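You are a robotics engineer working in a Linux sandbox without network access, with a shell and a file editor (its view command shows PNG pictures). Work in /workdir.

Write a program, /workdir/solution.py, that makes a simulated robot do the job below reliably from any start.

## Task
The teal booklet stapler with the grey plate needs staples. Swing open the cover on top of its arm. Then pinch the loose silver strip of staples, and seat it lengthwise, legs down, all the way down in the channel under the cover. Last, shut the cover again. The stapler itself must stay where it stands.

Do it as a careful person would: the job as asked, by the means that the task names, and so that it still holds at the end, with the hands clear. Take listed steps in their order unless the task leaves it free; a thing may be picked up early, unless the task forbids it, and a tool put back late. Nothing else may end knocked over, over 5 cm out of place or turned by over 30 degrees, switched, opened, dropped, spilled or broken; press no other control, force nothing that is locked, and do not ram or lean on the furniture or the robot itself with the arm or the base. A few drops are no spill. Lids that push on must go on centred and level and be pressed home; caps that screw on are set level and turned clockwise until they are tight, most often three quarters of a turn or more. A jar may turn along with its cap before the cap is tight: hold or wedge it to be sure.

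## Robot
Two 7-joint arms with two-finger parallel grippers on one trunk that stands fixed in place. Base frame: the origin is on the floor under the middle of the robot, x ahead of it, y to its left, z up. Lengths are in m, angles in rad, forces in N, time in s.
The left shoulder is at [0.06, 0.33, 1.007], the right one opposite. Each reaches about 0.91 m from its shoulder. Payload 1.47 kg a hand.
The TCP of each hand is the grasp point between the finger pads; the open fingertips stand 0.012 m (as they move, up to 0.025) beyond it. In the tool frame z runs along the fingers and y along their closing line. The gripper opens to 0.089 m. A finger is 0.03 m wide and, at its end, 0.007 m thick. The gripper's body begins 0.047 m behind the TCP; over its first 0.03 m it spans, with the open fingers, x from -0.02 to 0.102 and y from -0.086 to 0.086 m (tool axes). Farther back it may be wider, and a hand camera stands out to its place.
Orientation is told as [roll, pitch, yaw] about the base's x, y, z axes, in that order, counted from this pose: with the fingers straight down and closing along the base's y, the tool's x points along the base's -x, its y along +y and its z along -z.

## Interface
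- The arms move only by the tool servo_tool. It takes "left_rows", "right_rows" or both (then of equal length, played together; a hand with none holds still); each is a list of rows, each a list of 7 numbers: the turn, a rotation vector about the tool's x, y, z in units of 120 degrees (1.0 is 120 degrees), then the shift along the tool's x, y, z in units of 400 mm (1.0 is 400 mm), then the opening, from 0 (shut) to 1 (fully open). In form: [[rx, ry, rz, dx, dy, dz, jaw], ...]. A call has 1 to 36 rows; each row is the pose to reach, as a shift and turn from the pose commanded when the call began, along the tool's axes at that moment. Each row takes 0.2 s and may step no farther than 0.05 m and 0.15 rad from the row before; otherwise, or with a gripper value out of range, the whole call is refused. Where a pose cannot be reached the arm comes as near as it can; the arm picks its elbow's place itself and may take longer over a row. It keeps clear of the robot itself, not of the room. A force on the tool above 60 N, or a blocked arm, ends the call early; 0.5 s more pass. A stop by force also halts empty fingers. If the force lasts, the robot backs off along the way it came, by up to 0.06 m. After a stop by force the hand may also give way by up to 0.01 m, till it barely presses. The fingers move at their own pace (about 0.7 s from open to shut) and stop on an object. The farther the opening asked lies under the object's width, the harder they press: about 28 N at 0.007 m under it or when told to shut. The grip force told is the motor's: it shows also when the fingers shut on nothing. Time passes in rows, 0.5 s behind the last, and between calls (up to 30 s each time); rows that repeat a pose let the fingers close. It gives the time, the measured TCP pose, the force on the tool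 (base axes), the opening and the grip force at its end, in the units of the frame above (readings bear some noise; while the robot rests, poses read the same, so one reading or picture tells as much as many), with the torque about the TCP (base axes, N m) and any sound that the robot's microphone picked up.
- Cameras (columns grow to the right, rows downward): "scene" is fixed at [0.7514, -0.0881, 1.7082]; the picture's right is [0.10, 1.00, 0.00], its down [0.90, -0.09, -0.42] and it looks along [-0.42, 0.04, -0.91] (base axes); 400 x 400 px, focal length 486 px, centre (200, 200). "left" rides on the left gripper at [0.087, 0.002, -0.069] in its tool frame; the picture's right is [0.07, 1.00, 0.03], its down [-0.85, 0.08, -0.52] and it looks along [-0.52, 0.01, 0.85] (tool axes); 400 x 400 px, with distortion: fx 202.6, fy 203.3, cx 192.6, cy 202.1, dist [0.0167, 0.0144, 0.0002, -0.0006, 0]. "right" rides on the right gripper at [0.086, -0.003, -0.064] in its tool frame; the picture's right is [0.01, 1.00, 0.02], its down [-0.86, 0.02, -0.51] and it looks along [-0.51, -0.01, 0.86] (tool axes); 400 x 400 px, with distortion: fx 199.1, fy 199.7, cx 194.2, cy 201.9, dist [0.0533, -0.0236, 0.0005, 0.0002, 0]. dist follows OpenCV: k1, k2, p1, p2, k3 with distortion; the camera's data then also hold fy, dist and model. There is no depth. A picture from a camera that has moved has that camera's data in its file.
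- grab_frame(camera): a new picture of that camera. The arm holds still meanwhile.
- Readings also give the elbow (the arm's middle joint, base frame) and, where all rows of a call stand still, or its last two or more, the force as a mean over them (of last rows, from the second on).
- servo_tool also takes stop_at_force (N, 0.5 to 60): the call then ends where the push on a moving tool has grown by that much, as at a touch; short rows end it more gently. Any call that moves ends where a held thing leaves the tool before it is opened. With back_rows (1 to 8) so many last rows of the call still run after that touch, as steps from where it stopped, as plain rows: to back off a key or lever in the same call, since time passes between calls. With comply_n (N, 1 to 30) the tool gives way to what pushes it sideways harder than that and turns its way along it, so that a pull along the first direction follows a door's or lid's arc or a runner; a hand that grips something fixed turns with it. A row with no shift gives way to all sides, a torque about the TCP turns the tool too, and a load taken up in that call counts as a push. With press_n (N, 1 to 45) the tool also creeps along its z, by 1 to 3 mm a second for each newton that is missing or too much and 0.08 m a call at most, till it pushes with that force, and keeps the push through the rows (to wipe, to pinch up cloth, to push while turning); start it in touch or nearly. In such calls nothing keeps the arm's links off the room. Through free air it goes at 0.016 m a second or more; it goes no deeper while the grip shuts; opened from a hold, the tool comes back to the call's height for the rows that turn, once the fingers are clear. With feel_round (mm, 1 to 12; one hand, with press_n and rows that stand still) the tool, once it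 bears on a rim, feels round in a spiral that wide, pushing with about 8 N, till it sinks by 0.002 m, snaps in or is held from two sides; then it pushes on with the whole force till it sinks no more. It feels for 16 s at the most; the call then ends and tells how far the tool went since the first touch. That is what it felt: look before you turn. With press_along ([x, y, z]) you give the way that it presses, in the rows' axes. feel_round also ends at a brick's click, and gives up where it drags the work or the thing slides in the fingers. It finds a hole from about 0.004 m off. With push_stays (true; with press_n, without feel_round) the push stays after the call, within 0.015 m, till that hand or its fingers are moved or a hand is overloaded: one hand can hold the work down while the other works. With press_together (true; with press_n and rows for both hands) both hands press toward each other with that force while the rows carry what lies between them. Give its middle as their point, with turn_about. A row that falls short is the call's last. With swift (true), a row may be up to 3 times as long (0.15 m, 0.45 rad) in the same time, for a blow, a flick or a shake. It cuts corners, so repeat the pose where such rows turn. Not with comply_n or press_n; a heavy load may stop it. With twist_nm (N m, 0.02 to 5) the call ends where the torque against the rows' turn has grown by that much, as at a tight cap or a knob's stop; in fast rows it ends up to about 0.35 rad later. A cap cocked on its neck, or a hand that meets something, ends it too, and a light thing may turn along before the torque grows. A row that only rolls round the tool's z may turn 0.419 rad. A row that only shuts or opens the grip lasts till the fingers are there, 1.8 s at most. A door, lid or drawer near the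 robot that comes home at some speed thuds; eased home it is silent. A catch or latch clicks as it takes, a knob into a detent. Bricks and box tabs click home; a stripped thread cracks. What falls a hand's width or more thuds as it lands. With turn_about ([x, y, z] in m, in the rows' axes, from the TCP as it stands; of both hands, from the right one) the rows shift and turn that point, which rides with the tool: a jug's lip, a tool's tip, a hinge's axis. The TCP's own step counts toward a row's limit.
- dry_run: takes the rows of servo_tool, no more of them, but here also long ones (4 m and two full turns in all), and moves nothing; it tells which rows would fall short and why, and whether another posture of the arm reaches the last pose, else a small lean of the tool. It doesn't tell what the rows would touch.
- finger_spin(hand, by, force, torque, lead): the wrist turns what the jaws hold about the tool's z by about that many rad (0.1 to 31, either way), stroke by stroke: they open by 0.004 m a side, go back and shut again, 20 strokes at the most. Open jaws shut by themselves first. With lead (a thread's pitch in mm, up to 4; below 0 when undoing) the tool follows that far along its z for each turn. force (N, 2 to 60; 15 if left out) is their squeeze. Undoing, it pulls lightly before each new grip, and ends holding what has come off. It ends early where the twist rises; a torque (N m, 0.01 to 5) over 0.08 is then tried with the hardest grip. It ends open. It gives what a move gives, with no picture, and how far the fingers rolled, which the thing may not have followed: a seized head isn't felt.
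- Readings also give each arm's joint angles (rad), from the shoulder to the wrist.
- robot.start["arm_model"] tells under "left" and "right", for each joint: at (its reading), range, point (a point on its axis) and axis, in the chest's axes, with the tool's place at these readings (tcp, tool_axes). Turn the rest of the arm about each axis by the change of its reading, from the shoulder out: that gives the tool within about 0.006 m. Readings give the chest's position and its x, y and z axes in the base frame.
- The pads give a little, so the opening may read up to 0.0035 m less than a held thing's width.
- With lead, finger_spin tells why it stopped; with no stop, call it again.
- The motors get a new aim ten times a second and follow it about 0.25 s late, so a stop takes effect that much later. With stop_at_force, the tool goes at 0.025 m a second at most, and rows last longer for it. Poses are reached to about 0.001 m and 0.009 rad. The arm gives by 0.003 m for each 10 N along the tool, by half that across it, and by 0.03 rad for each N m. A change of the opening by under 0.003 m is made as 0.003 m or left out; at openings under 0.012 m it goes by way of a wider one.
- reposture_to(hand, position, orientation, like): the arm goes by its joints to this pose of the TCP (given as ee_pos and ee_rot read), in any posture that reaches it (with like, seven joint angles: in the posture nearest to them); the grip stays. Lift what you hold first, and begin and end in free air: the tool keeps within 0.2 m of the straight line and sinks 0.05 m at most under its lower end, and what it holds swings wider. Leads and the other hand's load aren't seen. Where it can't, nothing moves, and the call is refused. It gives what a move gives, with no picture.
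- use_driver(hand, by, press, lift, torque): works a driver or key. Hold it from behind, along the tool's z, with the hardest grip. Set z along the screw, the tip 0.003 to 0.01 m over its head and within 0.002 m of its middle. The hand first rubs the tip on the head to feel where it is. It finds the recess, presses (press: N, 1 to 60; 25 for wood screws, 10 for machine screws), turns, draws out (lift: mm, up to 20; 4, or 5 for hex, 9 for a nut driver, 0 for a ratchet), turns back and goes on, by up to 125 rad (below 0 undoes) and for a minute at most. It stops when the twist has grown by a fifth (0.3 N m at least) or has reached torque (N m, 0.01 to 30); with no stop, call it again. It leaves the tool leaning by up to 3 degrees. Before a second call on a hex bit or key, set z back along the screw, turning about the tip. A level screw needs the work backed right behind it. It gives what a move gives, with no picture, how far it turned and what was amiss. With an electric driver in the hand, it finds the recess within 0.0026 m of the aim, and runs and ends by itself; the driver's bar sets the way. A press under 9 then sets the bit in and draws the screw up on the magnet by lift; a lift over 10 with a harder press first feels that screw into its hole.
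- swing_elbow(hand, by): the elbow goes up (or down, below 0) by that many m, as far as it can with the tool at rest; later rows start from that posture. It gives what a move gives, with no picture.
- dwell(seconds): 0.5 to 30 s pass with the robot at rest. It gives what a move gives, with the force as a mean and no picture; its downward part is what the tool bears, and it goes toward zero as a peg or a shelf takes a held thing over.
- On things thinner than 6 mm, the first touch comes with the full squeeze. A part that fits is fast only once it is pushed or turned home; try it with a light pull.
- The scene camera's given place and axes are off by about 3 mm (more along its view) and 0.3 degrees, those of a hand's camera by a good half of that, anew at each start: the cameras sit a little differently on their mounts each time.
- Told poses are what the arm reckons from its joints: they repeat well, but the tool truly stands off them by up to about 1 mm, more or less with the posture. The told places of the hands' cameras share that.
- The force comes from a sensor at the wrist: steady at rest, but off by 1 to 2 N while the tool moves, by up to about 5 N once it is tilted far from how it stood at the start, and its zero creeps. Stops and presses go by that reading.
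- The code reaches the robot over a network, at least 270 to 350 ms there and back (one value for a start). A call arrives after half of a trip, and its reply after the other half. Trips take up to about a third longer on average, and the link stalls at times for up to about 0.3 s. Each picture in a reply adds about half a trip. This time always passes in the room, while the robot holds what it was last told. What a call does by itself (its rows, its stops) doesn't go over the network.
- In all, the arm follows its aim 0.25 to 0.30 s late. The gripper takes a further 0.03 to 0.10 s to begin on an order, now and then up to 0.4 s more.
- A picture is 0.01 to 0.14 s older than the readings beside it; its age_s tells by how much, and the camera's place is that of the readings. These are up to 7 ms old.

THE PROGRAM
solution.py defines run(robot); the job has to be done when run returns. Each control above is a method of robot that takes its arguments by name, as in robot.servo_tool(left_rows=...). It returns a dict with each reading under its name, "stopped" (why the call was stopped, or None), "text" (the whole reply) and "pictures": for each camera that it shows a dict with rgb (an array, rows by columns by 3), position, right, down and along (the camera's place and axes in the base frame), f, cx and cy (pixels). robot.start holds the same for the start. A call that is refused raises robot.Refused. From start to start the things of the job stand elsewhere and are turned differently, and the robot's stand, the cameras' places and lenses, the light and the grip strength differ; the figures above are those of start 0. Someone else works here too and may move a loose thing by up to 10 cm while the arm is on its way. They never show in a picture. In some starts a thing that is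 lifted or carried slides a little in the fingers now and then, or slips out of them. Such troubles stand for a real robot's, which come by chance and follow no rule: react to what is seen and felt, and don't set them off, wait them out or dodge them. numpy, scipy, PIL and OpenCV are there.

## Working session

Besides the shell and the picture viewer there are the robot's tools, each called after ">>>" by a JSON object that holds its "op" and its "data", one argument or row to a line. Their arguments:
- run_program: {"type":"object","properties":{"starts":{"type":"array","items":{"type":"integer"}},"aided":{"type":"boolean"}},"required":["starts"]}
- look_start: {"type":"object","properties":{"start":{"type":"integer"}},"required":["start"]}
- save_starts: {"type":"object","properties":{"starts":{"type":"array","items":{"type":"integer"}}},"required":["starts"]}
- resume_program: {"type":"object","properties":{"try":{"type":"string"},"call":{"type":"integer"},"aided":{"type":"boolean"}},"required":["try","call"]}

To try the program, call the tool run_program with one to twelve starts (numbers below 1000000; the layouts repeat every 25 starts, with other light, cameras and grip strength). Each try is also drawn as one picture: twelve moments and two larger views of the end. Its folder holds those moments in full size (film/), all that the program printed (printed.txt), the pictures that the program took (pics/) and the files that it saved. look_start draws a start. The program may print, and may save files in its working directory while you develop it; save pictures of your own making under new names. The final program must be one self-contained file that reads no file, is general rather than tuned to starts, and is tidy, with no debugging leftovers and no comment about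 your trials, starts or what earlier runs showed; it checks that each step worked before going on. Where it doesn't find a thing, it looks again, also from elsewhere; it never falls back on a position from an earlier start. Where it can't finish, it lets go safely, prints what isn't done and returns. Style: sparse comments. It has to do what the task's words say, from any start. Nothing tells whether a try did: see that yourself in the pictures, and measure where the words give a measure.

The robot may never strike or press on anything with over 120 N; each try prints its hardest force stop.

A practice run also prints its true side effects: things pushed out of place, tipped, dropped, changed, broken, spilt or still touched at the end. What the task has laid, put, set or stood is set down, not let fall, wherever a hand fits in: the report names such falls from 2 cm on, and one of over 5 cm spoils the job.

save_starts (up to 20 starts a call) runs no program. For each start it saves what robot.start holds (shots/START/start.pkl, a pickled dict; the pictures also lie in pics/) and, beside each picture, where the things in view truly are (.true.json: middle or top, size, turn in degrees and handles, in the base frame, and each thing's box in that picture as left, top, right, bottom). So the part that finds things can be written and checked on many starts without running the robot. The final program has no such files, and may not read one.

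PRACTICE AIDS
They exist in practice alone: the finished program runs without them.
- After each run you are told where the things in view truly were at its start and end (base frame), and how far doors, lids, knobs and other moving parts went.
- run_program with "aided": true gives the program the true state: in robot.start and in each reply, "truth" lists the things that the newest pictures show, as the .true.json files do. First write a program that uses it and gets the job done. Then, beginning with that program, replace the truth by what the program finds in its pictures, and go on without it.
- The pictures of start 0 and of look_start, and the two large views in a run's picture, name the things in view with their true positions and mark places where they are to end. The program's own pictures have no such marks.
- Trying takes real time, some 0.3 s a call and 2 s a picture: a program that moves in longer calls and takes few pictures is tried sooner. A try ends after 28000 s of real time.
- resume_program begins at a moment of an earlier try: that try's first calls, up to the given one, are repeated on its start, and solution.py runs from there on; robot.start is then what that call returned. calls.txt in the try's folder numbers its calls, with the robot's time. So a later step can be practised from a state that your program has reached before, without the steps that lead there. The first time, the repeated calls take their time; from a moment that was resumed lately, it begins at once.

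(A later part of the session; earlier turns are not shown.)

```bash
cd /workdir; cat src/b_stapler.py src/c_table.py
```

```text
# ---------------------------------------------------------------- the stapler

# Its frame has the origin on the cover's hinge and x toward the plate. The arm slopes up from there.
SLOPE = 11 * DEG
FOOT, PLATE_TOP, RIM, FLOOR = -0.048, -0.0375, -0.0072, -0.017
PLATE = (0.0875, 0.2475, -0.08, 0.08)
# Parts: what carries it, colour, low corner, high corner, radius of its edges.
PARTS = [
    ("base", "grey", (0.0875, -0.08, -0.0418), (0.2475, 0.08, PLATE_TOP), 0.001),
    ("base", "teal", (0.1106, -0.08, PLATE_TOP), (0.115, 0.08, -0.0313), 0.001),
    ("base", "teal", (-0.0125, -0.0222, -0.046), (0.0875, 0.0222, -0.038), 0.002),
    ("base", "teal", (-0.0097, 0.0176, -0.045), (0.0314, 0.0218, 0.0135), 0.001),
    ("base", "teal", (-0.0097, -0.0218, -0.045), (0.0314, -0.0176, 0.0135), 0.001),
    ("arm", "steel", (0.0, -0.012, -0.02), (0.145, 0.012, RIM), 0.001),
    ("cover", "teal", (0.0, -0.0155, -0.004), (0.155, 0.0155, 0.0065), 0.004),
]
ARM, COVER = 5, 6
# For each colour: the backgrounds that it stands out from, and the mix of red, green and blue that shows it.
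CONTRASTS = {"teal": (["room", "grey"], [-1, 0.7, 0.3]), "grey": (["room"], [0, 0.1, 0.3]), "steel": ([], None)}


def part_axes(pose):
    """A pose is the hinge's x, y, z, the heading and the cover's angle."""
    base = turn(Z, pose[3])
    return {"base": base, "arm": base @ turn(Y, -SLOPE), "cover": base @ turn(Y, -SLOPE - pose[4])}


def over_stapler(pose, xy, margin=0.0):
    """Which points lie over the plate, and which over the base or the arm."""
    x, y = np.moveaxis((xy - pose[:2]) @ turn(Z, pose[3])[:2, :2], -1, 0)
    plate = (x > PLATE[0] - margin) & (x < PLATE[1] + margin) & (abs(y) < PLATE[3] + margin)
    return plate, (x > -0.013 - margin) & (x < 0.155 + margin) & (abs(y) < 0.022 + margin)


def floor_level(pose, xy):
    """How high over the table the plate, its guide or the base stands at these points."""
    local = (xy - pose[:2]) @ turn(Z, pose[3])[:2, :2]
    return np.max([np.all((local > low[:2]) & (local < high[:2]), -1) * (high[2] - FOOT)
                   for carrier, _, low, high, _ in PARTS if carrier == "base"], 0)


def stapler_distance(pose, points):
    local = {carrier: (points - pose[:3]) @ axes for carrier, axes in part_axes(pose).items()}
    return np.min([np.linalg.norm(local[carrier] - np.clip(local[carrier], low, high), axis=-1)
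                   for carrier, _, low, high, _ in PARTS], 0)


def first_hit(pose, eye, points):
    """The index of the part that each ray meets first, or -1."""
    axes, depths = part_axes(pose), []
    for carrier, _, low, high, _ in PARTS:
        start, ray = (eye - pose[:3]) @ axes[carrier], unit(points - eye) @ axes[carrier] + 1e-12
        a, b = (low - start) / ray, (high - start) / ray
        enter, leave = np.minimum(a, b).max(-1), np.maximum(a, b).min(-1)
        depths.append(np.where((enter < leave) & (enter > 0), enter, np.inf))
    return np.where(np.isfinite(np.min(depths, 0)), np.argmin(depths, 0), -1)


def outline(pose, eye, index):
    """Points on a part's outline, with the edge's direction and its outward normal, in the carrier's axes."""
    carrier, _, low, high, radius = PARTS[index]
    low, high = np.add(low, radius), np.subtract(high, radius)
    eye = (eye - pose[:3]) @ part_axes(pose)[carrier]
    rows = [np.zeros((0, 3, 3))]
    for k, a, b in itertools.product(range(3), (-1, 1), (-1, 1)):
        i, j = (k + 1) % 3, (k + 2) % 3
        ticks = np.arange(low[k] + 0.004, high[k] - 0.003, 0.003)
        points = np.zeros((len(ticks), 3))
        points[:, k], points[:, i], points[:, j] = ticks, (high if a > 0 else low)[i], (high if b > 0 else low)[j]
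        if len(ticks):
            normal = unit(np.cross(np.eye(3)[k], points[0] - eye))
            normal *= np.sign(a * normal[i] + b * normal[j])
            if a * normal[i] > 0 and b * normal[j] > 0:
                rows.append(np.stack(np.broadcast_arrays(points + radius * normal, np.eye(3)[k], normal), 1))
    return np.concatenate(rows)


def find_edges(view, points, along, outward, weights, reach):
    """Look across each edge for the steepest fall of a colour mix: pixel found, normal, strength."""
    uv = view.project(points)
    tangent = unit(view.project(points + 1e-4 * along) - uv)
    normal = tangent[:, ::-1] * [1, -1]
    normal *= np.sign(np.sum(normal * (view.project(points + 1e-4 * outward) - uv), 1))[:, None]
    offsets = np.arange(-reach - 2, reach + 2.1, 0.5)
    line = uv[:, None] + offsets[:, None] * normal[:, None]
    rgb = np.mean([sample(view.rgb, line + s * tangent[:, None]) for s in (-1.2, 0, 1.2)], 0)
    fall = -ndimage.gaussian_filter1d(rgb @ weights, 1.5, axis=1, order=1, mode="nearest") * 2
    best = np.argmax((fall * (1 - 0.5 * (offsets / reach) ** 2))[:, 4:-4], 1) + 4
    before, peak, after = (fall[np.arange(len(uv)), best + s] for s in (-1, 0, 1))
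    shift = offsets[best] + 0.25 * (after - before) / np.maximum(2 * peak - before - after, 1e-6)
    good = (sample(view.clear, line).min(1) > 0.99) & (peak >= before) & (peak >= after)
    return uv + np.clip(shift, -reach, reach)[:, None] * normal, normal, np.where(good, peak, 0.0)


def match_outline(view, pose, reach):
    """Pair the visible outline of each part with edges in the picture."""
    axes, matches = part_axes(pose), []
    colours = np.array([part[1] for part in PARTS] + ["room"])
    for index, (carrier, colour, _, _, radius) in enumerate(PARTS):
        local = outline(pose, view.origin, index)
        points, along, outward = np.moveaxis(local @ axes[carrier].T, 1, 0)
        points = points + pose[:3]
        pixel = np.linalg.norm(points - view.origin, axis=1, keepdims=True) / view.focal[0]
        backgrounds, weights = CONTRASTS[colour]
        keep = (first_hit(pose, view.origin, points - 0.0012 * outward) == index) & view.colours(points)[1]
        for gap in (0.3, 1.5, 3.0):
            beyond = points + (0.42 * radius + gap * pixel) * outward
            keep &= np.isin(colours[first_hit(pose, view.origin, beyond)], backgrounds)
        if keep.any():
            found = find_edges(view, points[keep], along[keep], outward[keep], weights, reach)
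            matches.append((view, index, local[keep, 0], *found))
    return matches


def edge_errors(pose, matches):
    axes = part_axes(pose)
    return np.concatenate([np.sum((view.project(pose[:3] + local @ axes[PARTS[index][0]].T) - uv) * normal, 1)
                           for view, index, local, uv, normal, _ in matches])


def fit_stapler(views, guess, slack, reaches=(7, 5, 3, 2.5)):
    """Fit the model's outline to the pictures. Returns the pose and the share of the outline that agrees."""
    pose, agreement = np.array(guess, float), 0.0
    for reach in reaches:
        matches = [match for view in views for match in match_outline(view, pose, reach)]
        if not matches:
            return pose, 0.0
        trust = np.clip(np.concatenate([match[-1] for match in matches]) / 6 - 0.3, 0, 1)
        for width in np.array([1.0, 0.5, 0.3, 0.2, 0.2]) * reach:
            errors = edge_errors(pose, matches)
            slopes = np.stack([edge_errors(pose + step, matches) - errors for step in 1e-5 * np.eye(5)], 1) / 1e-5
            weighted = slopes.T * (trust * (abs(errors) < 50) / (1 + (errors / width) ** 2) ** 2) / 10
            prior = np.diag(1 / np.square(slack))
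            pose -= np.linalg.solve(weighted @ slopes + prior, weighted @ errors + prior @ (pose - guess))
        agreement = np.mean((trust > 0) & (abs(edge_errors(pose, matches)) < 1.5))
    return pose, agreement


def tealness(rgb):
    red, green, blue = np.moveaxis(chroma(rgb), -1, 0)
    return np.clip(np.minimum.reduce([green - red, blue - red + 0.1, green - blue + 0.3]) / 0.15, 0, 1)


def cover_angle(views, pose):
    """The angle at which the cover lies over the most teal."""
    spots = np.array(list(itertools.product(np.linspace(0.05, 0.152, 18), (-0.012, 0, 0.012), (-0.004, 0.004))))
    angles, scores = np.arange(0, 102) * DEG, []
    for angle in angles:
        points = pose[:3] + spots @ part_axes([*pose[:4], angle])["cover"].T
        values = np.concatenate([tealness(rgb[seen]) for rgb, seen in (view.colours(points) for view in views)])
        scores.append((values.sum() + 10) / (len(values) + 20))
    return angles[np.argmax(ndimage.gaussian_filter1d(scores, 1.0, mode="nearest"))]


def mount_offset(views):
    """How far the camera sits from its told place (tool axes), judged by where it sees its own finger pads."""
    view = copy.copy(views[0])
    view.rgb, view.clear = np.mean([v.rgb for v in views], 0), np.ones_like(view.clear)
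    gap, tip = view.opening / 2, tip_length(view.opening)
    edges = [((-0.01, gap, tip - 0.0015), (0.01, gap, tip - 0.0015), (0, -1, 1)),
             ((-0.0145, gap, tip - 0.022), (-0.0145, gap, tip - 0.005), (-1, -1, 0)),
             ((0.015, gap + 0.0075, tip - 0.009), (0.015, gap + 0.0075, tip - 0.003), (1, 1, 0)),
             ((0.0145, gap + 0.0035, tip - 0.001), (0.0145, gap + 0.0055, tip - 0.001), (1, 0, 1))]
    local = np.array([np.array([point, unit(np.subtract(end, start)), outward]) * [1, side, 1]
                      for start, end, outward in edges for side in (1, -1) for point in np.linspace(start, end, 8)])
    points, along, outward = np.moveaxis(local @ view.tool.T, 1, 0)
    uv, normal, strength = find_edges(view, view.tcp + points, along, outward, [-0.3, -0.4, -0.3], 8)

    def errors(offset):
        miss = np.sum((view.project(view.tcp + points - view.tool @ offset) - uv) * normal, 1)
        return np.r_[miss * np.clip(strength / 8, 0, 1), offset / 0.002]

    return optimize.least_squares(errors, np.zeros(3), loss="soft_l1", x_scale=0.001).x


# ---------------------------------------------------------------- the table and what stands on it

AREA = (0.25, -0.65), (0.95, 0.65)


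def top_views(views, points):
    rgb, seen = zip(*(view.colours(points) for view in views))
    return np.array(rgb), np.array(seen)


def table_height(views):
    """The level at which the pictures agree best."""
    grid = Grid((0.42, -0.3), (0.78, 0.3), 0.004)

    def disagreement(z):
        rgb, seen = top_views(views, grid.at(z))
        logs = np.log(rgb.sum(-1) + 20)
        detail = logs - ndimage.uniform_filter(logs, (1, 7, 7))
        seen = ndimage.minimum_filter(seen, (1, 7, 7))
        seen &= seen.sum(0) > 1
        return np.minimum(abs(detail - (detail * seen).sum(0) / np.maximum(seen.sum(0), 1)), 0.1)[seen].mean()

    rough = min(np.arange(0.70, 0.92, 0.005), key=disagreement)
    return min(rough + np.arange(-0.004, 0.0041, 0.001), key=disagreement)


def stapler_guesses(views, table, count=3):
    """Poses where a pale square has something teal behind it."""
    grid = Grid(*AREA, 0.005)
    rgb, seen = top_views(views, grid.at(table + PLATE_TOP - FOOT))
    top = masked_median(rgb, seen[..., None]).astype(np.float32)
    pale = np.log(top.min(-1) + 10)
    pale = np.clip((pale - np.median(pale[seen.sum(0) > 2])) / 0.4, 0, 1)
    teal = ((tealness(rgb) * seen).sum(0) / np.maximum(seen.sum(0), 1)).astype(np.float32)
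    square = [(-0.03, 0.09, -0.075, 0.075, 1), (0.102, 0.12, -0.08, 0.08, -0.2),
              (-0.06, 0.1, 0.085, 0.1, -0.2), (-0.06, 0.1, -0.1, -0.085, -0.2),
              (-0.085, -0.067, 0.03, 0.08, -0.1), (-0.085, -0.067, -0.08, -0.03, -0.1)]
    bar = [(-0.16, -0.065, -0.02, 0.02, 1), (-0.16, 0.0, 0.05, 0.08, -0.3), (-0.16, 0.0, -0.08, -0.05, -0.3)]
    yaws = np.arange(-180, 180, 4) * DEG
    scores = np.array([cv2.filter2D(pale, -1, patch_kernel(square, yaw, grid.step))
                       + cv2.filter2D(teal, -1, patch_kernel(bar, yaw, grid.step)) for yaw in yaws])
    for _ in range(count):
        k, i, j = np.unravel_index(np.argmax(scores), scores.shape)
        scores[:, np.linalg.norm(grid.xy - grid.xy[i, j], axis=-1) < 0.06] = -1
        yield np.array([*(grid.xy[i, j] - 0.15 * turn(Z, yaws[k])[:2, 0]), table - FOOT, yaws[k], 0.0])


class Table:
    """The table's level, its colour and the plate's in each camera, and how high things stand on it."""

    def __init__(self, views, stapler):
        self.z = stapler[2] + FOOT
        self.wood, self.grey = {}, {}
        around = Grid(stapler[:2] - [0.0, 0.3], stapler[:2] + [0.25, 0.3], 0.005).at(self.z)
        plate = stapler[:3] + Grid((0.13, -0.07), (0.24, 0.07), 0.005).at(PLATE_TOP) @ turn(Z, stapler[3]).T
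        for hand in {view.hand for view in views}:
            for colours, points in ((self.wood, around), (self.grey, plate)):
                rgb, seen = top_views([view for view in views if view.hand == hand], points)
                colours[hand] = np.median(rgb[seen], 0) if seen.any() else np.full(3, 200.0)
        self.grid = Grid(*AREA, 0.01)
        self.heights = self._relief(views)
        raised = (self.heights > 0.025) & ~np.any(over_stapler(stapler, self.grid.xy, 0.035), 0)
        self.obstacles = np.c_[self.grid.xy[raised], self.z + self.heights[raised]]
        rgb, seen = top_views(views, self.grid.at(self.z))
        grey, off = (masked_median(np.array(a), seen) for a in zip(*map(self.greyness, views, rgb)))
        self.wooden = (abs(grey) < 0.5) & (off < 0.4) & seen.any(0) & ~raised

    def bare(self, point):
        """The share of bare wood round a point."""
        return self.wooden[np.linalg.norm(self.grid.xy - point[:2], axis=-1) < 0.04].sum() / 50

    def greyness(self, view, rgb):
        """Colour as a step from wood (0) to grey (1), and how far it lies off that line."""
        wood = chroma(self.wood[view.hand])
        span = chroma(self.grey[view.hand]) - wood
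        tint = (chroma(rgb) - wood) / np.linalg.norm(span)
        return tint @ unit(span), np.linalg.norm(np.cross(tint, unit(span)), axis=-1)

    def _relief(self, views):
        """Stereo between the pictures; a spot counts where several of them find it raised."""
        plan = Grid(np.subtract(AREA[0], 0.1), np.add(AREA[1], 0.1), 0.005)
        rgb, seen = top_views(views, plan.at(self.z))
        woods = np.array([self.wood[view.hand] for view in views], np.float32)[:, None, None]
        looks = 2 * (chroma(rgb) - chroma(woods)) + np.log((rgb + 20) / (woods + 20))
        looks -= 0.6 * ndimage.uniform_filter(looks * seen[..., None], (1, 9, 9, 1))
        looks = np.concatenate([looks, seen[..., None]], -1).astype(np.float32)
        levels = np.r_[-self.z, -0.65, -0.5, -0.35, -0.2, -0.1, np.arange(0, 0.285, 0.01)]
        support = np.zeros((len(levels), *self.grid.xy.shape[:2]), int)
        eyes = np.array([view.origin - [*plan.low, self.z] for view in views])

        def mismatch(own, others, level):
            total, weight = 0.0, 1e-6
            for other in others:
                mine, theirs = 1 - level / eyes[[own, other], 2]
                shift = (eyes[own] * (1 - mine) - eyes[other] * (1 - theirs))[1::-1] / plan.step
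                moved = cv2.warpAffine(looks[other], np.c_[np.eye(2) * mine, shift] / theirs, seen.shape[:0:-1],
                                       flags=cv2.INTER_LINEAR | cv2.WARP_INVERSE_MAP)
                both = ((moved[..., 3] > 0.99) & seen[own]).astype(np.float32)
                miss = cv2.transform(cv2.absdiff(moved, looks[own]), np.array([[1, 1, 1, 0]]) / 3)
                total, weight = total + np.minimum(miss, 0.4) * both, weight + both
            total, weight = cv2.blur(total, (7, 7)), cv2.blur(weight, (7, 7))
            return np.where(weight > 1.7, total / weight, float(level != 0))

        for own, eye in enumerate(eyes):
            others = np.argsort(np.linalg.norm(eyes - eye, axis=1))[1:6]
            costs = np.array([mismatch(own, others, level) for level in levels])
            best = costs.argmin(0)
            raised = costs.min(0) < np.minimum(0.75 * costs[levels <= 0].min(0) - 0.012, 0.25)
            raised &= seen[own] & (best < len(levels) - 1)
            xy = eye[:2] + (plan.xy[raised] - plan.low - eye[:2]) * (1 - levels[best[raised], None] / eye[2])
            cells = np.c_[best[raised], (xy + plan.low - self.grid.low) / self.grid.step]
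            counts = np.histogramdd(cells, [np.arange(n + 1) - 0.5 for n in support.shape])[0]
            support += ndimage.uniform_filter(counts, 3) * 27 > 4.5
        return ((support > 2) * np.maximum(levels, 0)[:, None, None]).max(0)
```

```bash
cd /workdir; cat src/d_strip.py; cat dev/rec.py dev/res2.py dev/sum.py dev/post.py dev/fk.py dev/sh.py
```

```text
# ---------------------------------------------------------------- the strip of staples

LENGTH, WIDTH, HEIGHT = 0.052, 0.013, 0.006
LEGS_DOWN, ON_SIDE, LEGS_UP = "legs down", "on its side", "legs up"
Strip = collections.namedtuple("Strip", "score foot yaw lie", defaults=[0.0, LEGS_DOWN])


def footprint(strip):
    spots = np.array(list(itertools.product(np.linspace(-0.027, 0.027, 19), (-0.007, 0.007))))
    return strip.foot[:2] + spots @ turn(Z, strip.yaw)[:2, :2].T


def best_places(rate, grid, z, count):
    """The places and headings that a function of the heading rates best."""
    yaws = np.arange(0, 180, 4) * DEG
    best, heading = np.full(grid.xy.shape[:2], -1.0), np.zeros(grid.xy.shape[:2])
    for yaw in yaws:
        score = rate(yaw)
        heading[score > best] = yaw
        best = np.maximum(best, score)
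    found = []
    for _ in range(count):
        cell = np.unravel_index(np.argmax(best), best.shape)
        found.append(Strip(best[cell], np.array([*grid.xy[cell], z]), heading[cell]))
        best[np.linalg.norm(grid.xy - grid.xy[cell], axis=-1) < 0.05] = -1
    return found


def patch_means(image, patches, yaw, step):
    image = image.astype(np.float32)
    return np.array([cv2.filter2D(image, -1, patch_kernel([(*patch, 1)], yaw, step)) for patch in patches])


def strips_from_afar(views, table, stapler, count=4):
    """Small grey bars on bare wood, the likeliest first."""
    grid = Grid((0.33, -0.55), (0.88, 0.6), 0.002)
    rgb, seen = top_views(views, grid.at(table.z + HEIGHT))
    grey, off = (masked_median(np.array(a), seen) for a in zip(*map(table.greyness, views, rgb)))
    silver = np.clip(np.minimum(grey, 2.6 - grey) - 2 * np.maximum(off - 0.45, 0), -0.2, 1)
    silver[np.any(over_stapler(stapler, grid.xy, 0.003), 0)] = -1
    strange = np.minimum(np.maximum(grey, off - 0.3), 1.5)
    a, b = LENGTH / 2, WIDTH / 2
    inner = [(0.002 - a, 0, -0.0045, 0.0045), (0, a - 0.002, -0.0045, 0.0045)]
    outer = [(-a, a, b + 0.002, b + 0.008), (-a, a, -b - 0.008, -b - 0.002),
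             (a + 0.002, a + 0.01, -b, b), (-a - 0.01, -a - 0.002, -b, b)]

    def rate(yaw):
        around = patch_means(strange, outer, yaw, grid.step)
        return patch_means(silver, inner, yaw, grid.step).min(0) - 0.5 * around.max(0) - 0.5 * around.mean(0)

    return best_places(rate, grid, table.z, count)


def strip_outline(view, table, stapler, grid, z, size, allowed):
    """The plain patch that is edged all round like the top of the strip, lying at level z."""
    rgb, seen = view.colours(grid.at(z + size[1]))
    looks = np.log(rgb + 12) + 2 * chroma(rgb)
    slopes = np.stack([ndimage.gaussian_filter(looks, (0.9, 0.9, 0), order) for order in ((1, 0, 0), (0, 1, 0))], -1)
    hidden = np.isin(first_hit(stapler, view.origin, grid.at(z + size[1])), [ARM, COVER])
    seen = ndimage.binary_erosion(seen & ~hidden, iterations=3)
    busy = np.where(seen, np.tanh(np.linalg.norm(slopes, axis=(-1, -2)) / 0.1), 0.7)
    grey, off = table.greyness(view, rgb)
    a, b, rim = LENGTH / 2, size[0] / 2, 0.0008
    core = [(0.004 - a, a - 0.004, -max(b - 0.0035, rim), max(b - 0.0035, rim))]
    sides = [(x0, x1, y - rim, y + rim) for y in (-b, b) for x0, x1 in ((0.001 - a, 0), (0, a - 0.001))]
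    ends = [(x - rim, x + rim, 0.001 - b, b - 0.001) for x in (-a, a)]
    beside = [(-a, a, y - 0.002, y + 0.002) for y in (-b - 0.005, b + 0.005)]

    def rate(yaw):
        along, across = np.moveaxis(np.linalg.norm(slopes @ turn(Z, yaw)[:2, :2], axis=-2), -1, 0)
        edges = np.concatenate([patch_means(np.where(seen, np.tanh((p - q) / 0.05), 0.3), patches, yaw, grid.step)
                                for p, q, patches in ((across, along, sides), (along, across, ends))])
        score = 0.5 * edges.min(0) + 0.5 * edges.mean(0) - 0.5 * patch_means(busy, core, yaw, grid.step)[0]
        score -= patch_means(np.clip(np.maximum(off - 0.7, grey - 2.2), 0, 0.5), core, yaw, grid.step)[0]
        if z == table.z:
            inside, *around = patch_means(grey, core + beside, yaw, grid.step)
            score -= np.clip(0.35 - inside + np.min(around, 0), 0, 0.3)
        return np.where(allowed, score, -1)

    return best_places(rate, grid, z, 1)[0]


def top_colours(view, strip, height, spots):
    """The colours at spots (along, across) of the strip's top."""
    rgb, seen = view.colours(strip.foot + height * Z + spots @ turn(Z, strip.yaw)[:, :2].T)
    return np.log(rgb + 12) + 2 * chroma(rgb), seen


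def sharpen(view, strip, size):
    """Shift and turn the outline until the steps of colour across it are greatest."""
    a, b = LENGTH / 2, size[0] / 2
    edges = [((x - 0.005, y), (x + 0.005, y), (0, 1)) for x in (-0.018, -0.006, 0.006, 0.018) for y in (-b, b)]
    edges += [((x, 0.001 - b), (x, b - 0.001), (1, 0)) for x in (-a, a)]
    spots = np.array([[np.linspace(start, end, 12) + np.multiply(across, gap) for start, end, across in edges]
                      for gap in (-0.0006, 0.0006)])

    def moved(change):
        return strip._replace(foot=strip.foot + [change[0], change[1], 0], yaw=strip.yaw + change[2] / a)

    def blur(change):
        looks, seen = top_colours(view, moved(change), size[1], spots)
        steps = ((looks[0] - looks[1]) * seen.all(0)[..., None]).mean(1)
        return -np.sqrt(np.linalg.norm(steps, axis=-1) + 0.02).sum()

    simplex = np.vstack([np.zeros(3), 0.0005 * np.eye(3)])
    return moved(optimize.fmin(blur, simplex[0], initial_simplex=simplex, xtol=2e-5, ftol=1e-3, disp=False))


def hollowness(view, strip):
    """How plainly a dark line runs just inside both ends, as it does when the legs point up."""
    spots = np.array(list(itertools.product(np.arange(0.019, 0.0261, 0.00025), np.linspace(-0.004, 0.004, 9))))
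    depths = []
    for end in (1, -1):
        profile = top_colours(view, strip, HEIGHT, spots * end)[0].reshape(-1, 27).mean(1)
        rims = np.minimum(np.maximum.accumulate(profile), np.maximum.accumulate(profile[::-1])[::-1])
        depths.append(np.max(rims - profile))
    return np.mean(depths)


def strip_from_near(view, table, stapler, centre, radius):
    """The best match within a radius: flat or on its side, on the table or on the plate."""
    grid = Grid(centre[:2] - radius - 0.035, centre[:2] + radius + 0.035, 0.001)
    plate, base = over_stapler(stapler, grid.xy)
    near = (np.linalg.norm(grid.xy - centre[:2], axis=-1) < radius) & ~base
    floors = [(table.z, near & ~plate), (table.z + PLATE_TOP - FOOT, near & plate)]
    sizes = {LEGS_DOWN: (WIDTH, HEIGHT), ON_SIDE: (HEIGHT, WIDTH)}
    found = [strip_outline(view, table, stapler, grid, z, size, allowed)._replace(lie=lie)
             for z, allowed in floors if allowed.any() for lie, size in sizes.items()]
    strip = max(found + [Strip(-1.0, centre)], key=lambda strip: strip.score)
    return sharpen(view, strip, sizes[strip.lie])


# ================= dev only
import pickle, sys, time, traceback
np.set_printoptions(suppress=True, precision=4, linewidth=200)
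_T = {}
_log = None
def L(*a): print(*a, file=_log); _log.flush()
def _true_pose():
    T = _T
    if 'stapler cover' not in T: return None
    c = T['stapler cover']; piv = np.array(c['pivot']); a = np.radians(c['now'])
    if 'yaw0' not in T:
        pts = [np.array(T[k][f]).reshape(-1)[:2] - piv[:2] for k, f in (('stapler arm', 'handles'), ('booklet stapler', 'centre'), ('stapler magazine', 'top')) if k in T]
        if a < 0.6: pts.append(np.array(c['handles'][0][:2]) - piv[:2])
        if not pts: return None
        d = sum(p * np.linalg.norm(p) for p in pts)
    return np.array([*piv, np.arctan2(d[1], d[0]), a])
class Rec:
    def __init__(s, robot): s.r = robot; s.start = robot.start; s.Refused = robot.Refused; s.n = 0; s.t = 0
    def __getattr__(s, k):
        def call(**kw):
            r = getattr(s.r, k)(**kw); s.n += 1
            new = {t['name']: t for t in r.get('truth', [])}; _T.update(new)
            who = '/'.join(f.name for f in traceback.extract_stack() if f.name in Job.__dict__ or f.name in ('touch', 'push', 'grip', 'settle', 'relax'))
            s.t = r.get('time', s.t); line = '%d t%.1f %s' % (s.n, s.t, who)
            for h in ('left', 'right'):
                if h + '_rows' in kw and k == 'servo_tool':
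                    line += ' %s%d p%s f%s op%.4f' % (h[0], len(kw[h + '_rows']), np.round(np.array(r[h + '_ee_pos']) * 1000, 1), np.array(r[h + '_wrist_force']), r[h + '_opening'])
                    line += ' q' + ','.join('%.0f' % a for a in np.degrees(r[h + '_joint angles']))
            if k != 'servo_tool': line += ' ' + k
            tp = _true_pose()
            if tp is not None:
                if 'stapler cover' in new: line += ' cov%.0f' % _T['stapler cover']['now']
                if 'stapler arm' in new and _T['stapler arm']['now']: line += ' arm%.0f' % _T['stapler arm']['now']
                if 'strip of staples' in new:
                    t = _T['strip of staples']; q = (t['centre'] - tp[:3]) @ part_axes(tp)['arm'] * 1000
                    line += ' strip%s yaw%.0f tilt%.0f' % (('@%s' % np.int32(np.round(q))) if abs(q[1]) < 20 and q[0] < 170 else np.int32(np.array(t['centre']) * 1000), t['yaw'], t['tilt'])
            line += ''.join(' ## ' + l[:200] for l in r['text'].split('\n') if (k == 'servo_tool' or 'short' in l) and not l.startswith(('time', 'left_', 'right_', 'chest', 'left joints', 'right joints')))
            L(line); s.last = r
            return r
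        return call
_look = Hand.look
def look(self):
    v = _look(self)
    pickle.dump(dict(r=self.robot.last, p=self.pos, R=self.rot, op=self.opening, mount=self.mount_error), open('v%03d.pkl' % self.robot.n, 'wb'))
    return v
Hand.look = look
_fit = fit_stapler
def fit_stapler(views, guess, *a, **k):
    p, ag = _fit(views, guess, *a, **k); tp = _true_pose(); K = [1e3, 1e3, 1e3, 57.3, 57.3]
    L('   fit', np.round(p * K, 1), 'd', np.round((p - guess) * K, 1), 'ag %.2f' % ag, '' if tp is None else 'err %s' % np.round((p - tp) * K, 1))
    return p, ag
_near = strip_from_near
def strip_from_near(*a):
    s = _near(*a); L('   near r%.2f' % a[4], '%.2f' % s.score, np.round(s.foot * 1000, 1), round(s.yaw / DEG), *s[3:]); return s
_afar = strips_from_afar
def strips_from_afar(*a):
    S = _afar(*a); L('   afar', [('%.2f' % s.score, np.round(s.foot * 1000).tolist(), round(s.yaw / DEG)) for s in S])
    pickle.dump(dict(table={k: v for k, v in a[1].__dict__.items() if k != 'grid'}, stapler=a[2]), open('table.pkl', 'wb')); return S
_run = run
def run(robot):
    global _log
    _log = open('log.txt', 'w')
    _run(Rec(robot))
_hollow = hollowness
def hollowness(*a):
    h = _hollow(*a); L('   hollow %.3f' % h); return h
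_lift = Job.lift_strip
def lift_strip(self, g):
    L('   grasp', g.hand.name, 'merit %.2f' % g.merit, 'heading', round(wrap(g.heading) / DEG), 'lean', round(g.lean / DEG), 'chan %.2f' % self.channel_ease(g)); _lift(self, g)
Job.lift_strip = lift_strip
_of = Job.over_floor
def over_floor(self, h):
    z = _of(self, h); L('   over_floor %.1f' % (1000 * z)); return z
Job.over_floor = over_floor


def setup(robot, lw=None, rw=None):
    global _log
    _log = open('log.txt', 'w')
    robot = Rec(robot); job = Job(robot)
    for h, w in zip(job.hands, (lw, rw)):
        h.width = w if w is not None else 0.008 if 0.012 < h.opening < 0.014 else 0.0 if h.opening < 0.002 else h.opening
    job.low, job.high = sorted(job.hands, key=lambda h: h.pos[2])
    job.low.look(); robot.grab_frame(camera='scene'); job.stapler = _true_pose(); job.stapler[2] -= 0.001
    job.table = type('T', (), dict(z=job.stapler[2] + FOOT, obstacles=np.zeros((0, 3))))
    return robot, job
def sx():
    if 'strip of staples' not in _T: return 29
    t = _T['strip of staples']; tp = _true_pose()
    return 'IN' if t['centre'][2] < 0 else int(round(((t['centre'] - tp[:3]) @ part_axes(tp)['arm'])[0] * 1000))
def watch(robot, tag, n=5):
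    out = [sx()]
    for k in range(n):
        robot.dry_run(left_rows=[[0, 0, 0, 0, 0, 0, 0.5]]); out.append(sx())
    print(tag, 'cov%.0f' % _T['stapler cover']['now'], 'tilt%d' % _T['strip of staples']['tilt'], *(out if len(set(out)) > 1 else out[:1]), end=' | ')
def away(job):
    for h in sorted(job.hands, key=lambda h: -h.pos[2]):
        h.relax(); h.move(h.aim + [0, 0, 0.08]); h.move(np.array([0.3, 0.6 * h.side, 1.25]), facing(h.side * 90 * DEG, 10 * DEG))
def s3():
    t = _T['strip of staples']; tp = _true_pose(); q = np.round((t['centre'] - tp[:3]) @ part_axes(tp)['arm'] * 1000)
    return '%d/%d/%d,%d' % (*q, round(wrap(t['yaw'] * DEG - tp[3], np.pi) / DEG))
def play(H, steps, **opt):
    rows = H.rows([s[:2] for s in steps])
    for r, s in zip(rows, steps): r[6] = s[2] / FULLY_OPEN
    reply = H.robot.servo_tool(**{H.name + '_rows': rows}, **opt); H.read(reply); H.aim, H.aim_rot, H.width = steps[-1]
    if reply['stopped']: print('STOP', reply['stopped']); H.aim, H.aim_rot = H.pos, H.rot
import sys,re,glob
for d in sorted(glob.glob(f'/workdir/runs/{sys.argv[1]}_*'),key=lambda s:int(s.split('start')[-1])):
    seq=[]
    for l in open(d+'/log.txt'):
        m=re.search(r' strip(@?)\[([^\]]*)\] yaw(\S+) tilt(\d+)',l)
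        if not m: continue
        v=list(map(int,m[2].split())); n=l.split()[0]
        if m[1] and v[2]<-11: s='x%d,%d,%d'%tuple(v)+('' if m[4] in('11','10') else 't'+m[4])
        elif v[2]<-1000: s='IN'
        elif int(m[4])>45: s='tilt'+m[4]
        else: continue
        if not seq or seq[-1][1]!=s: seq.append((n,s))
    print(d.split('/')[-1],' '.join(f'{n}:{s}' for n,s in seq))
from fk import *
import re
rows=[]
for d in sorted(sum((glob.glob(f'/workdir/runs/{r}_*') for r in sys.argv[1:]),[])):
    out=[]
    for l in open(d+'/log.txt'):
        for m in re.finditer(r' ([lr])\d+ p\[[^\]]*\] f\[[^\]]*\] op\S+ q([-\d,]+)',l):
            n='left' if m[1]=='l' else 'right'; q=np.array(eval(m[2])); P,A,p,R=fk(n,np.radians(q)); side=1 if n=='left' else -1
            u=unit(P[4]-P[0]); e=P[3]-P[0]; up=unit(Z-u*(u@Z)); sw=np.degrees(np.arctan2(e@np.cross(up,u)*side,e@up))
            who=l.split()[2]; rows.append((n,side,P,A,p,R,sw,who,q))
            if who.endswith(('touch','open_cover/grip')) or who.endswith('park/travel'): out.append('%s%s:%d/%d/%d'%(m[1],who.split('/')[-2][:2],sw,q[0],q[4]))
    print(d.split('_start')[-1],' '.join(out[:16]))
for h in (0,0.1,0.2,0.3,0.4):
    E=[];B=[]
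    for n,side,P,A,p,R,sw,who,q in rows:
        if P[4][2]<1.12 and abs(q[4])<110:
            back=p-0.247*R[:,2]; o=unit(R[:,:2]@((P[0]+h*Z-back)@R[:,:2])); w=back+0.076*o; b=w+0.055*side*np.cross(R[:,2],o)
            E.append(np.linalg.norm(w-P[4])); B.append(np.linalg.norm(b-P[4]-0.055*side*A[5]))
    print(h,np.percentile(E,[50,90,99]),np.percentile(B,[50,90,99]))
from data import *
import json
S=pickle.load(open(sorted(glob.glob('/workdir/shots/*/start.pkl'))[0],'rb'))
def fk(name,q):
    m=S['arm_model'][name]; R,t=np.eye(3),np.array([0,0,1.007]); P=[];A=[]
    for at,p,a,v in zip(m['at'],m['point'],m['axis'],q):
        P.append(R@p+t); A.append(R@a)
        r=turn(np.array(a),v-at); t=t+R@(p-r@p); R=R@r
    return np.array(P),np.array(A),R@m['tcp']+t,R@np.array(m['tool_axes']).T
if __name__=='__main__':
    d='/workdir/runs/092_start17'; c=json.load(open(d+'/pics/000_scene.json'))
    def pr(p):
        l=(p-np.array(c['position']))@np.array([c['right'],c['down'],c['along']]).T
        return tuple(np.int32(2.2*(l[:2]/l[2]*c['f']+[c['cx'],c['cy']]))),2.2*c['f']/l[2]
    ims=[]
    for f,qs in (('03_56s',dict(left=(5,52,28,73,12,44,26))),('10_210s',dict(left=(-126,-62,127,73,86,72,-1),right=(27,39,-37,100,89,84,-144)))):
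        im=cv2.resize(cv2.imread(f'{d}/film/{f}.png')[:,120:520,::-1],None,fx=2.2,fy=2.2,interpolation=cv2.INTER_CUBIC).copy()
        for n,q in qs.items():
            P,A,p,R=fk(n,np.radians(q)); print(n,P[3],P[4],A[4],A[5],p)
            pts=[*P,p]
            for a,b in zip(pts,pts[1:]): cv2.line(im,pr(a)[0],pr(b)[0],(255,0,0),1)
            for s in (0.05,0.1): cv2.circle(im,pr(P[5]+s*A[5])[0],3,(0,160,0),-1); cv2.circle(im,pr(P[5]-s*A[5])[0],3,(0,0,255),-1)
            k=np.sign(A[4]@(P[3]-P[4]))
            for s in (0.05,0.1,0.15,0.2,0.25,0.3): cv2.circle(im,pr(P[5]+k*s*A[4])[0],3,(255,0,255),-1)
            o=A[5]*(1 if n=='left' else -1); f5=k*A[4]
            for cen,r in [(P[5]+0.015*o,0.05),(P[5]+0.05*o,0.045),(P[5]+0.045*o+0.06*f5,0.04),(P[5]+0.015*o+0.12*f5,0.045),(P[5]+0.19*f5,0.045),(p-0.13*R[:,2],0.045),(p-0.18*R[:,2],0.045),(p-0.24*R[:,2],0.05),(p+R@[0.08,0,-0.068],0.027),(p+R@[0,0.02,-0.085],0.04),(p+R@[0,-0.02,-0.085],0.04)]:
                uv,sc=pr(cen); cv2.circle(im,uv,int(r*sc),(0,0,0),1)
        ims.append(im)
    save(ims,2)
import sys,re,os
# usage: sh.py run pattern [first last]
L=open(f'/workdir/runs/{sys.argv[1]}/log.txt').read().split('\n')
pat=sys.argv[2] if len(sys.argv)>2 else '.'; a,b=(map(int,sys.argv[3:5]) if len(sys.argv)>4 else (29,9999))
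n=0; last=''
for l in L:
    if l and l[0].isdigit(): n=int(l.split()[0])
    if not(a<=n<=b and re.search(pat,l)): continue
    l=re.sub(r' +',' ',l).replace('[ ','[').replace(' ]',']')
    l=re.sub(r'^(\d+) t(\d+)\.\d (\S*/)?(\w+/\w+)',r'\1 t\2 \4',l).replace('grab_frame','').replace('the force on the tool changed by as much as was asked','force')
    l=re.sub(r'; the command.*','',l); l=re.sub(r' ## (hardest|stops so)[^#]*',' ',l)
    if 'Q' not in os.environ: l=re.sub(r' q[-\d,]+','',l)
    m=re.search(r' strip[@\[].*tilt\d+',l)
    if m:
        if m.group()==last: l=l.replace(last,'')
        last=m.group()
    print(l)
```

```bash
cd /workdir; for s in 21 6 8; do echo == $s; grep -n -B7 -m1 'strip\[.*-9[0-9][0-9][0-9][0-9]\|strip\[.*-10[0-9][0-9][0-9][0-9]' runs/070_start$s/log.txt | sed 's/  */ /g' | cut -c1-230; done; ls runs | tail -30
```

```text
== 21
104-96 t199.8 shut_cover/push r5 p[ 580.2 -195.4 896.3] f[-1.4 -0.6 30.2] op0.0000 cov-0 arm6 strip@[ 91 1 -24] yaw-174 tilt5 ## heard: click
105-97 t202.7 shut_cover r10 p[ 574.5 -195.9 919.1] f[ 0.6 -0.5 1.8] op0.0000 cov-0 strip@[ 92 1 -14] yaw-174 tilt11
106-98 t204.2 shut_cover/let_go r3 p[ 545.8 -199.5 959.5] f[ 0.6 -0.6 1.5] op0.0000 cov-0 strip@[ 92 1 -14] yaw-174 tilt11
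107-99 t204.2 shut_cover/let_go grab_frame cov-0 strip@[ 92 1 -14] yaw-174 tilt11
108-100 t206.8 shut_cover/let_go r6 p[ 386.6 -246.7 1119.2] f[ 0.5 -0.5 1.5] op0.0000 cov-0 strip@[ 92 1 -14] yaw-174 tilt11
109-101 t209.5 shut_cover/let_go/park/travel r9 p[ 358.9 -420.3 1170.3] f[-0.1 -0.1 0.7] op0.0000 cov-0 strip@[ 92 1 -14] yaw-174 tilt11
110-102 t211.8 shut_cover/let_go/relax l7 p[ 624.2 -134.7 839.2] f[-0.3 0.4 0.7] op0.0000 cov-0 strip@[ 93 0 -14] yaw-174 tilt11
111:103 t214.5 shut_cover/let_go l8 p[ 540.7 -84.5 1100.2] f[-0.3 -0.1 0. ] op0.0000 cov-0 strip[ 81640 10901 -99996] yaw-174 tilt11
== 6
123-110 t267.8 shut_cover/push l5 p[ 582.8 -192.3 898.2] f[ 1.8 -1.9 6.2] op0.0000 cov0 strip@[ 90 1 -14] yaw160 tilt11 ## heard: click
124-111 t269.7 shut_cover l5 p[ 581.8 -192.6 909. ] f[ 0.6 -0.4 0. ] op0.0000 cov-0 strip@[ 90 1 -14] yaw160 tilt11
125-112 t271.4 shut_cover/let_go l3 p[ 555.4 -183.2 950.7] f[ 0.4 -0.5 0.2] op0.0000 cov-0 strip@[ 90 1 -14] yaw160 tilt11
126-113 t271.4 shut_cover/let_go grab_frame cov-0 strip@[ 90 1 -14] yaw160 tilt11
127-114 t274.3 shut_cover/let_go l6 p[ 410.2 -101.2 1110.4] f[ 0.5 -0.7 0.3] op0.0000 cov-0 strip@[ 90 1 -14] yaw160 tilt11
128-115 t279.7 shut_cover/let_go/park/travel l22 p[ 361.8 419.8 1169.8] f[ 0.4 -0.5 0.3] op0.0000 cov-0 strip@[ 90 1 -14] yaw160 tilt11
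129-116 t281.8 shut_cover/let_go/relax r6 p[ 620.4 -262.1 829.1] f[-0.5 -1.1 1.2] op0.0000 cov-0 strip@[ 90 0 -13] yaw159 tilt11
130:117 t284.4 shut_cover/let_go r8 p[ 525.3 -293.9 1088.7] f[-0.1 -0.9 0.7] op0.0000 cov-0 strip[ 81021 14882 -100006] yaw159 tilt11
== 8
108-100 t203.8 shut_cover/push r5 p[616.9 -84.4 897.4] f[-0.5 -0.6 26.1] op0.0000 cov-0 arm5 strip@[ 96 -2 -23] yaw17 tilt6 ## heard: click
109-101 t206.9 shut_cover r11 p[612.9 -85.3 920.2] f[ 0.6 -0.1 0.7] op0.0000 cov-0 strip@[ 97 -1 -15] yaw17 tilt11
110-102 t208.5 shut_cover/let_go r3 p[584.1 -93.7 960.7] f[0.5 0. 0.5] op0.0000 cov-0 strip@[ 97 -1 -15] yaw17 tilt11
111-103 t208.5 shut_cover/let_go grab_frame cov-0 strip@[ 97 -1 -15] yaw17 tilt11
112-104 t212.1 shut_cover/let_go r6 p[ 434.3 -163.4 1119.9] f[0.1 0. 0.5] op0.0000 cov-0 strip@[ 97 -1 -15] yaw17 tilt11
113-105 t215.4 shut_cover/let_go/park/travel r12 p[ 359.9 -419.7 1169.6] f[ 0.5 -0.2 0.1] op0.0000 cov-0 strip@[ 97 -1 -15] yaw17 tilt11
114-106 t217.5 shut_cover/let_go/relax l6 p[654.2 -17.7 837.5] f[0.9 0. 1. ] op0.0000 cov-0 strip@[ 97 -1 -15] yaw17 tilt11
115:107 t220.0 shut_cover/let_go l8 p[ 561.3 20.1 1097.6] f[ 0.4 0.3 -0.3] op0.0000 cov-0 strip[ 80628 16667 -99997] yaw17 tilt11
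082_start12
083_start3
084_start5
085_start12
086_start7
087_start3
088_start17
088_start28
088_start3
088_start9
089_start0
089_start20
089_start5
089_start7
090_start7
091_start7
092_start12
092_start13
092_start15
092_start17
092_start18
092_start19
092_start21
092_start22
092_start4
092_start6
092_start8
092_start9
093_start6
094_start19
```

```bash
cd /workdir; cat dev/x17.py dev/x18.py; cat runs/093_start6/printed.txt runs/094_start19/printed.txt | cut -c1-400; cat dev/data.py | head -50; ls dev
```

```text
def q(H): return ','.join('%.0f' % a for a in np.degrees(H.joints))
def swing(robot, H, by=0.3):
    t = robot.t; p = H.pos; a = q(H)
    try:
        r = robot.swing_elbow(hand=H.name, by=by); H.read(r)
        print(a, '->', q(H), 'dt%.1f' % (robot.t - t), np.round(1000 * (H.pos - p), 1), np.round(1000 * (H.pos - H.aim), 1), r['stopped'], [l[:150] for l in r['text'].split('\n') if not l.startswith(('time', 'left', 'right', 'chest'))])
    except robot.Refused as e: print(a, 'refused', e)
def run(robot):
    robot, job = setup(robot); H = job.left
    swing(robot, H); swing(robot, H)
    for goal in [(np.array([0.5, 0.11, 1.1]), facing(-41 * DEG, 45 * DEG)), (np.array([0.5, 0.11, 0.88]), facing(-41 * DEG, 45 * DEG)), (np.array([0.565, -0.17, 0.95]), facing(-108 * DEG, 45 * DEG)), (np.array([0.565, -0.1, 1.1]), facing(-108 * DEG, 45 * DEG)), (np.array([0.36, 0.42, 1.17]), facing(0, 15 * DEG))]:
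        P = H.path([goal], step=0.03)
        for k in range(0, len(P), 10):
            H.follow(P[k:k + 10]); swing(robot, H)
    t = robot.t; H.unwind(np.array([0.5, 0.11, 1.17]), facing(60 * DEG, 45 * DEG)); print('unwind', q(H), robot.t - t); swing(robot, H)
    away(job)
def q(H): return ','.join('%.0f' % a for a in np.degrees(H.joints))
def rep(robot, H, pos, rot, like):
    t = robot.t; a = q(H)
    try:
        r = robot.reposture_to(hand=H.name, position=list(pos), orientation=Rotation.from_matrix(rot @ facing(np.pi).T).as_euler("xyz").tolist(), like=np.radians(like).tolist()); H.read(r); H.aim, H.aim_rot = H.pos, H.rot
        print(a, '->', q(H), 'dt%.1f' % (robot.t - t), r['stopped'])
    except robot.Refused as e: print(a, 'refused', e)
def run(robot):
    global _log
    _log = open('log.txt', 'w')
    robot = Rec(robot); job = Job(robot); H = job.left
    rep(robot, H, [0.36, 0.42, 1.17], facing(0, 15 * DEG), [-48, -42, 15, 121, 19, 88, -35])
    if abs(H.joints[4]) > 1.5:
        H.move(np.array([0.5, 0.46, 1.3]), facing(0, 80 * DEG)); print(q(H))
        rep(robot, H, [0.36, 0.42, 1.17], facing(0, 15 * DEG), [-48, -42, 15, 121, 19, 88, -35])
0,-41,-12,122,-5,84,-10 -> 0,-41,-12,122,-5,84,-10 dt115.8 [ 0.   0.  -0.1] [ 0.   0.  -0.1] None []
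0,-41,-12,122,-5,84,-10 -> 0,-41,-12,122,-5,84,-10 dt1.2 [0. 0. 0.] [ 0.   0.  -0.1] None []
24,-33,-4,139,12,35,-23 -> 24,-33,-4,139,12,35,-23 dt1.1 [-0.1 -0.1 -0.1] [-0.2  0.4  1.5] None []
33,-25,-8,138,20,24,-32 -> 33,-25,-8,138,20,24,-32 dt1.2 [0.1 0.1 0. ] [-0.8  0.1  1. ] None []
124,-32,-89,151,46,-25,-71 -> 123,-18,-102,155,-3,-21,-23 dt2.0 [1.  0.  0.8] [ 0.  -0.3  1. ] None []
174,-64,-110,74,-19,54,-64 -> 175,-62,-112,74,-16,53,-65 dt1.3 [-0.1 -0.2  0.3] [-0.2  1.   2. ] None []
166,-51,-104,68,-10,70,-63 -> 172,-42,-120,68,7,69,-72 dt1.5 [-0.2 -0.1 -0.5] [-0.5 -0.2  0.3] None []
132,42,-141,122,52,81,-68 -> 156,33,-153,123,39,70,-59 dt1.6 [0.1 0.  0.4] [-0.6  0.4 -0.2] None []
124,44,-161,121,23,90,-39 -> 131,43,-164,121,19,88,-36 dt1.3 [ 0.4 -1.  -0.3] [-0.5  0.1 -0.2] None []
unwind -68,-37,86,87,-7,87,80 6.199999999999989
-68,-37,86,87,-7,87,80 -> -97,-10,139,84,-37,97,100 dt2.0 [0.8 0.7 0.7] [0.8 0.7 0.7] None []
94,19,-136,95,-157,-87,140 refused it found no way there; nothing moved
101,25,-156,117,-90,-58,92
101,25,-156,117,-90,-58,92 -> -48,-43,15,122,19,88,-34 dt6.8 None
import pickle,glob,os,sys,time,types
import numpy as np
np.set_printoptions(suppress=True,precision=4,linewidth=200)
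for f in sorted(glob.glob('/workdir/src/[a-d]_*.py')): exec(compile(open(f).read(),f,'exec'))
def load(f,mount=None):
    d=pickle.load(open(f,'rb')); name,pic=list(d['r']['pictures'].items())[0]
    v=View(pic,types.SimpleNamespace(name=name,pos=d['p'],rot=d['R'],opening=d['op'],mount_error=(mount or {}).get(name,np.zeros(3))))
    v.T={t['name']:t for t in d['r'].get('truth',[])}; v.all=d['r'].get('truth',[]); v.tag=os.path.basename(f)[:-4]; v.file=f
    return v
def true_pose(T):
    c=T['stapler cover']; piv=np.array(c['pivot']); a=np.radians(c['now'])
    pts=[np.array(T[k][f]).reshape(-1)[:2]-piv[:2] for k,f in (('stapler arm','handles'),('booklet stapler','centre'),('stapler magazine','top'),('stapler arm','centre')) if k in T]
    if a<0.6: pts.append(np.array(c['handles'][0][:2])-piv[:2])
    if not pts: return None
    d=sum(p*np.linalg.norm(p) for p in pts)
    return np.array([*piv,np.arctan2(d[1],d[0]),a])
def save(ims,cols,f='/workdir/dev/m.png'):
    ims=[np.dstack([i]*3) if i.ndim==2 else i for i in ims]
    h=max(i.shape[0] for i in ims);w=max(i.shape[1] for i in ims)
    o=np.zeros((h*((len(ims)+cols-1)//cols),w*cols,3),np.uint8)
    for k,i in enumerate(ims): o[k//cols*h:k//cols*h+i.shape[0],k%cols*w:k%cols*w+i.shape[1]]=np.clip(i,0,255)
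    cv2.imwrite(f,o[...,::-1])
all_left.png
all_right.png
all_scene.png
base.py
cal.py
crop.py
data.py
ex1.py
ex10.py
ex11.py
ex12.py
ex13.py
ex14.py
ex15.py
ex16.py
ex17.py
ex18.py
ex19.py
ex2.py
ex20.py
ex21.py
ex22.py
ex23.py
ex24.py
ex25.py
ex26.py
ex27.py
ex28.py
ex29.py
ex3.py
ex4.py
ex5.py
ex6.py
ex7.py
ex8.py
ex9.py
fk.py
forces.py
geo.py
head.py
lay.py
layouts.png
m.png
mid.py
mont.py
mounts.pkl
pk.py
plan.py
post.py
rec.py
res.py
res2.py
sh.py
show.py
sum.py
summ.py
summ2.py
t1.py
t2.py
t3.py
t4.py
t5.py
t6.py
t7.py
t8.py
x1.py
x10.py
x11.py
x12.py
x13.py
x14.py
x15.py
x16.py
x17.py
x18.py
x2.py
x3.py
x4.py
x5.py
x6.py
x7.py
x8.py
x9.py
```

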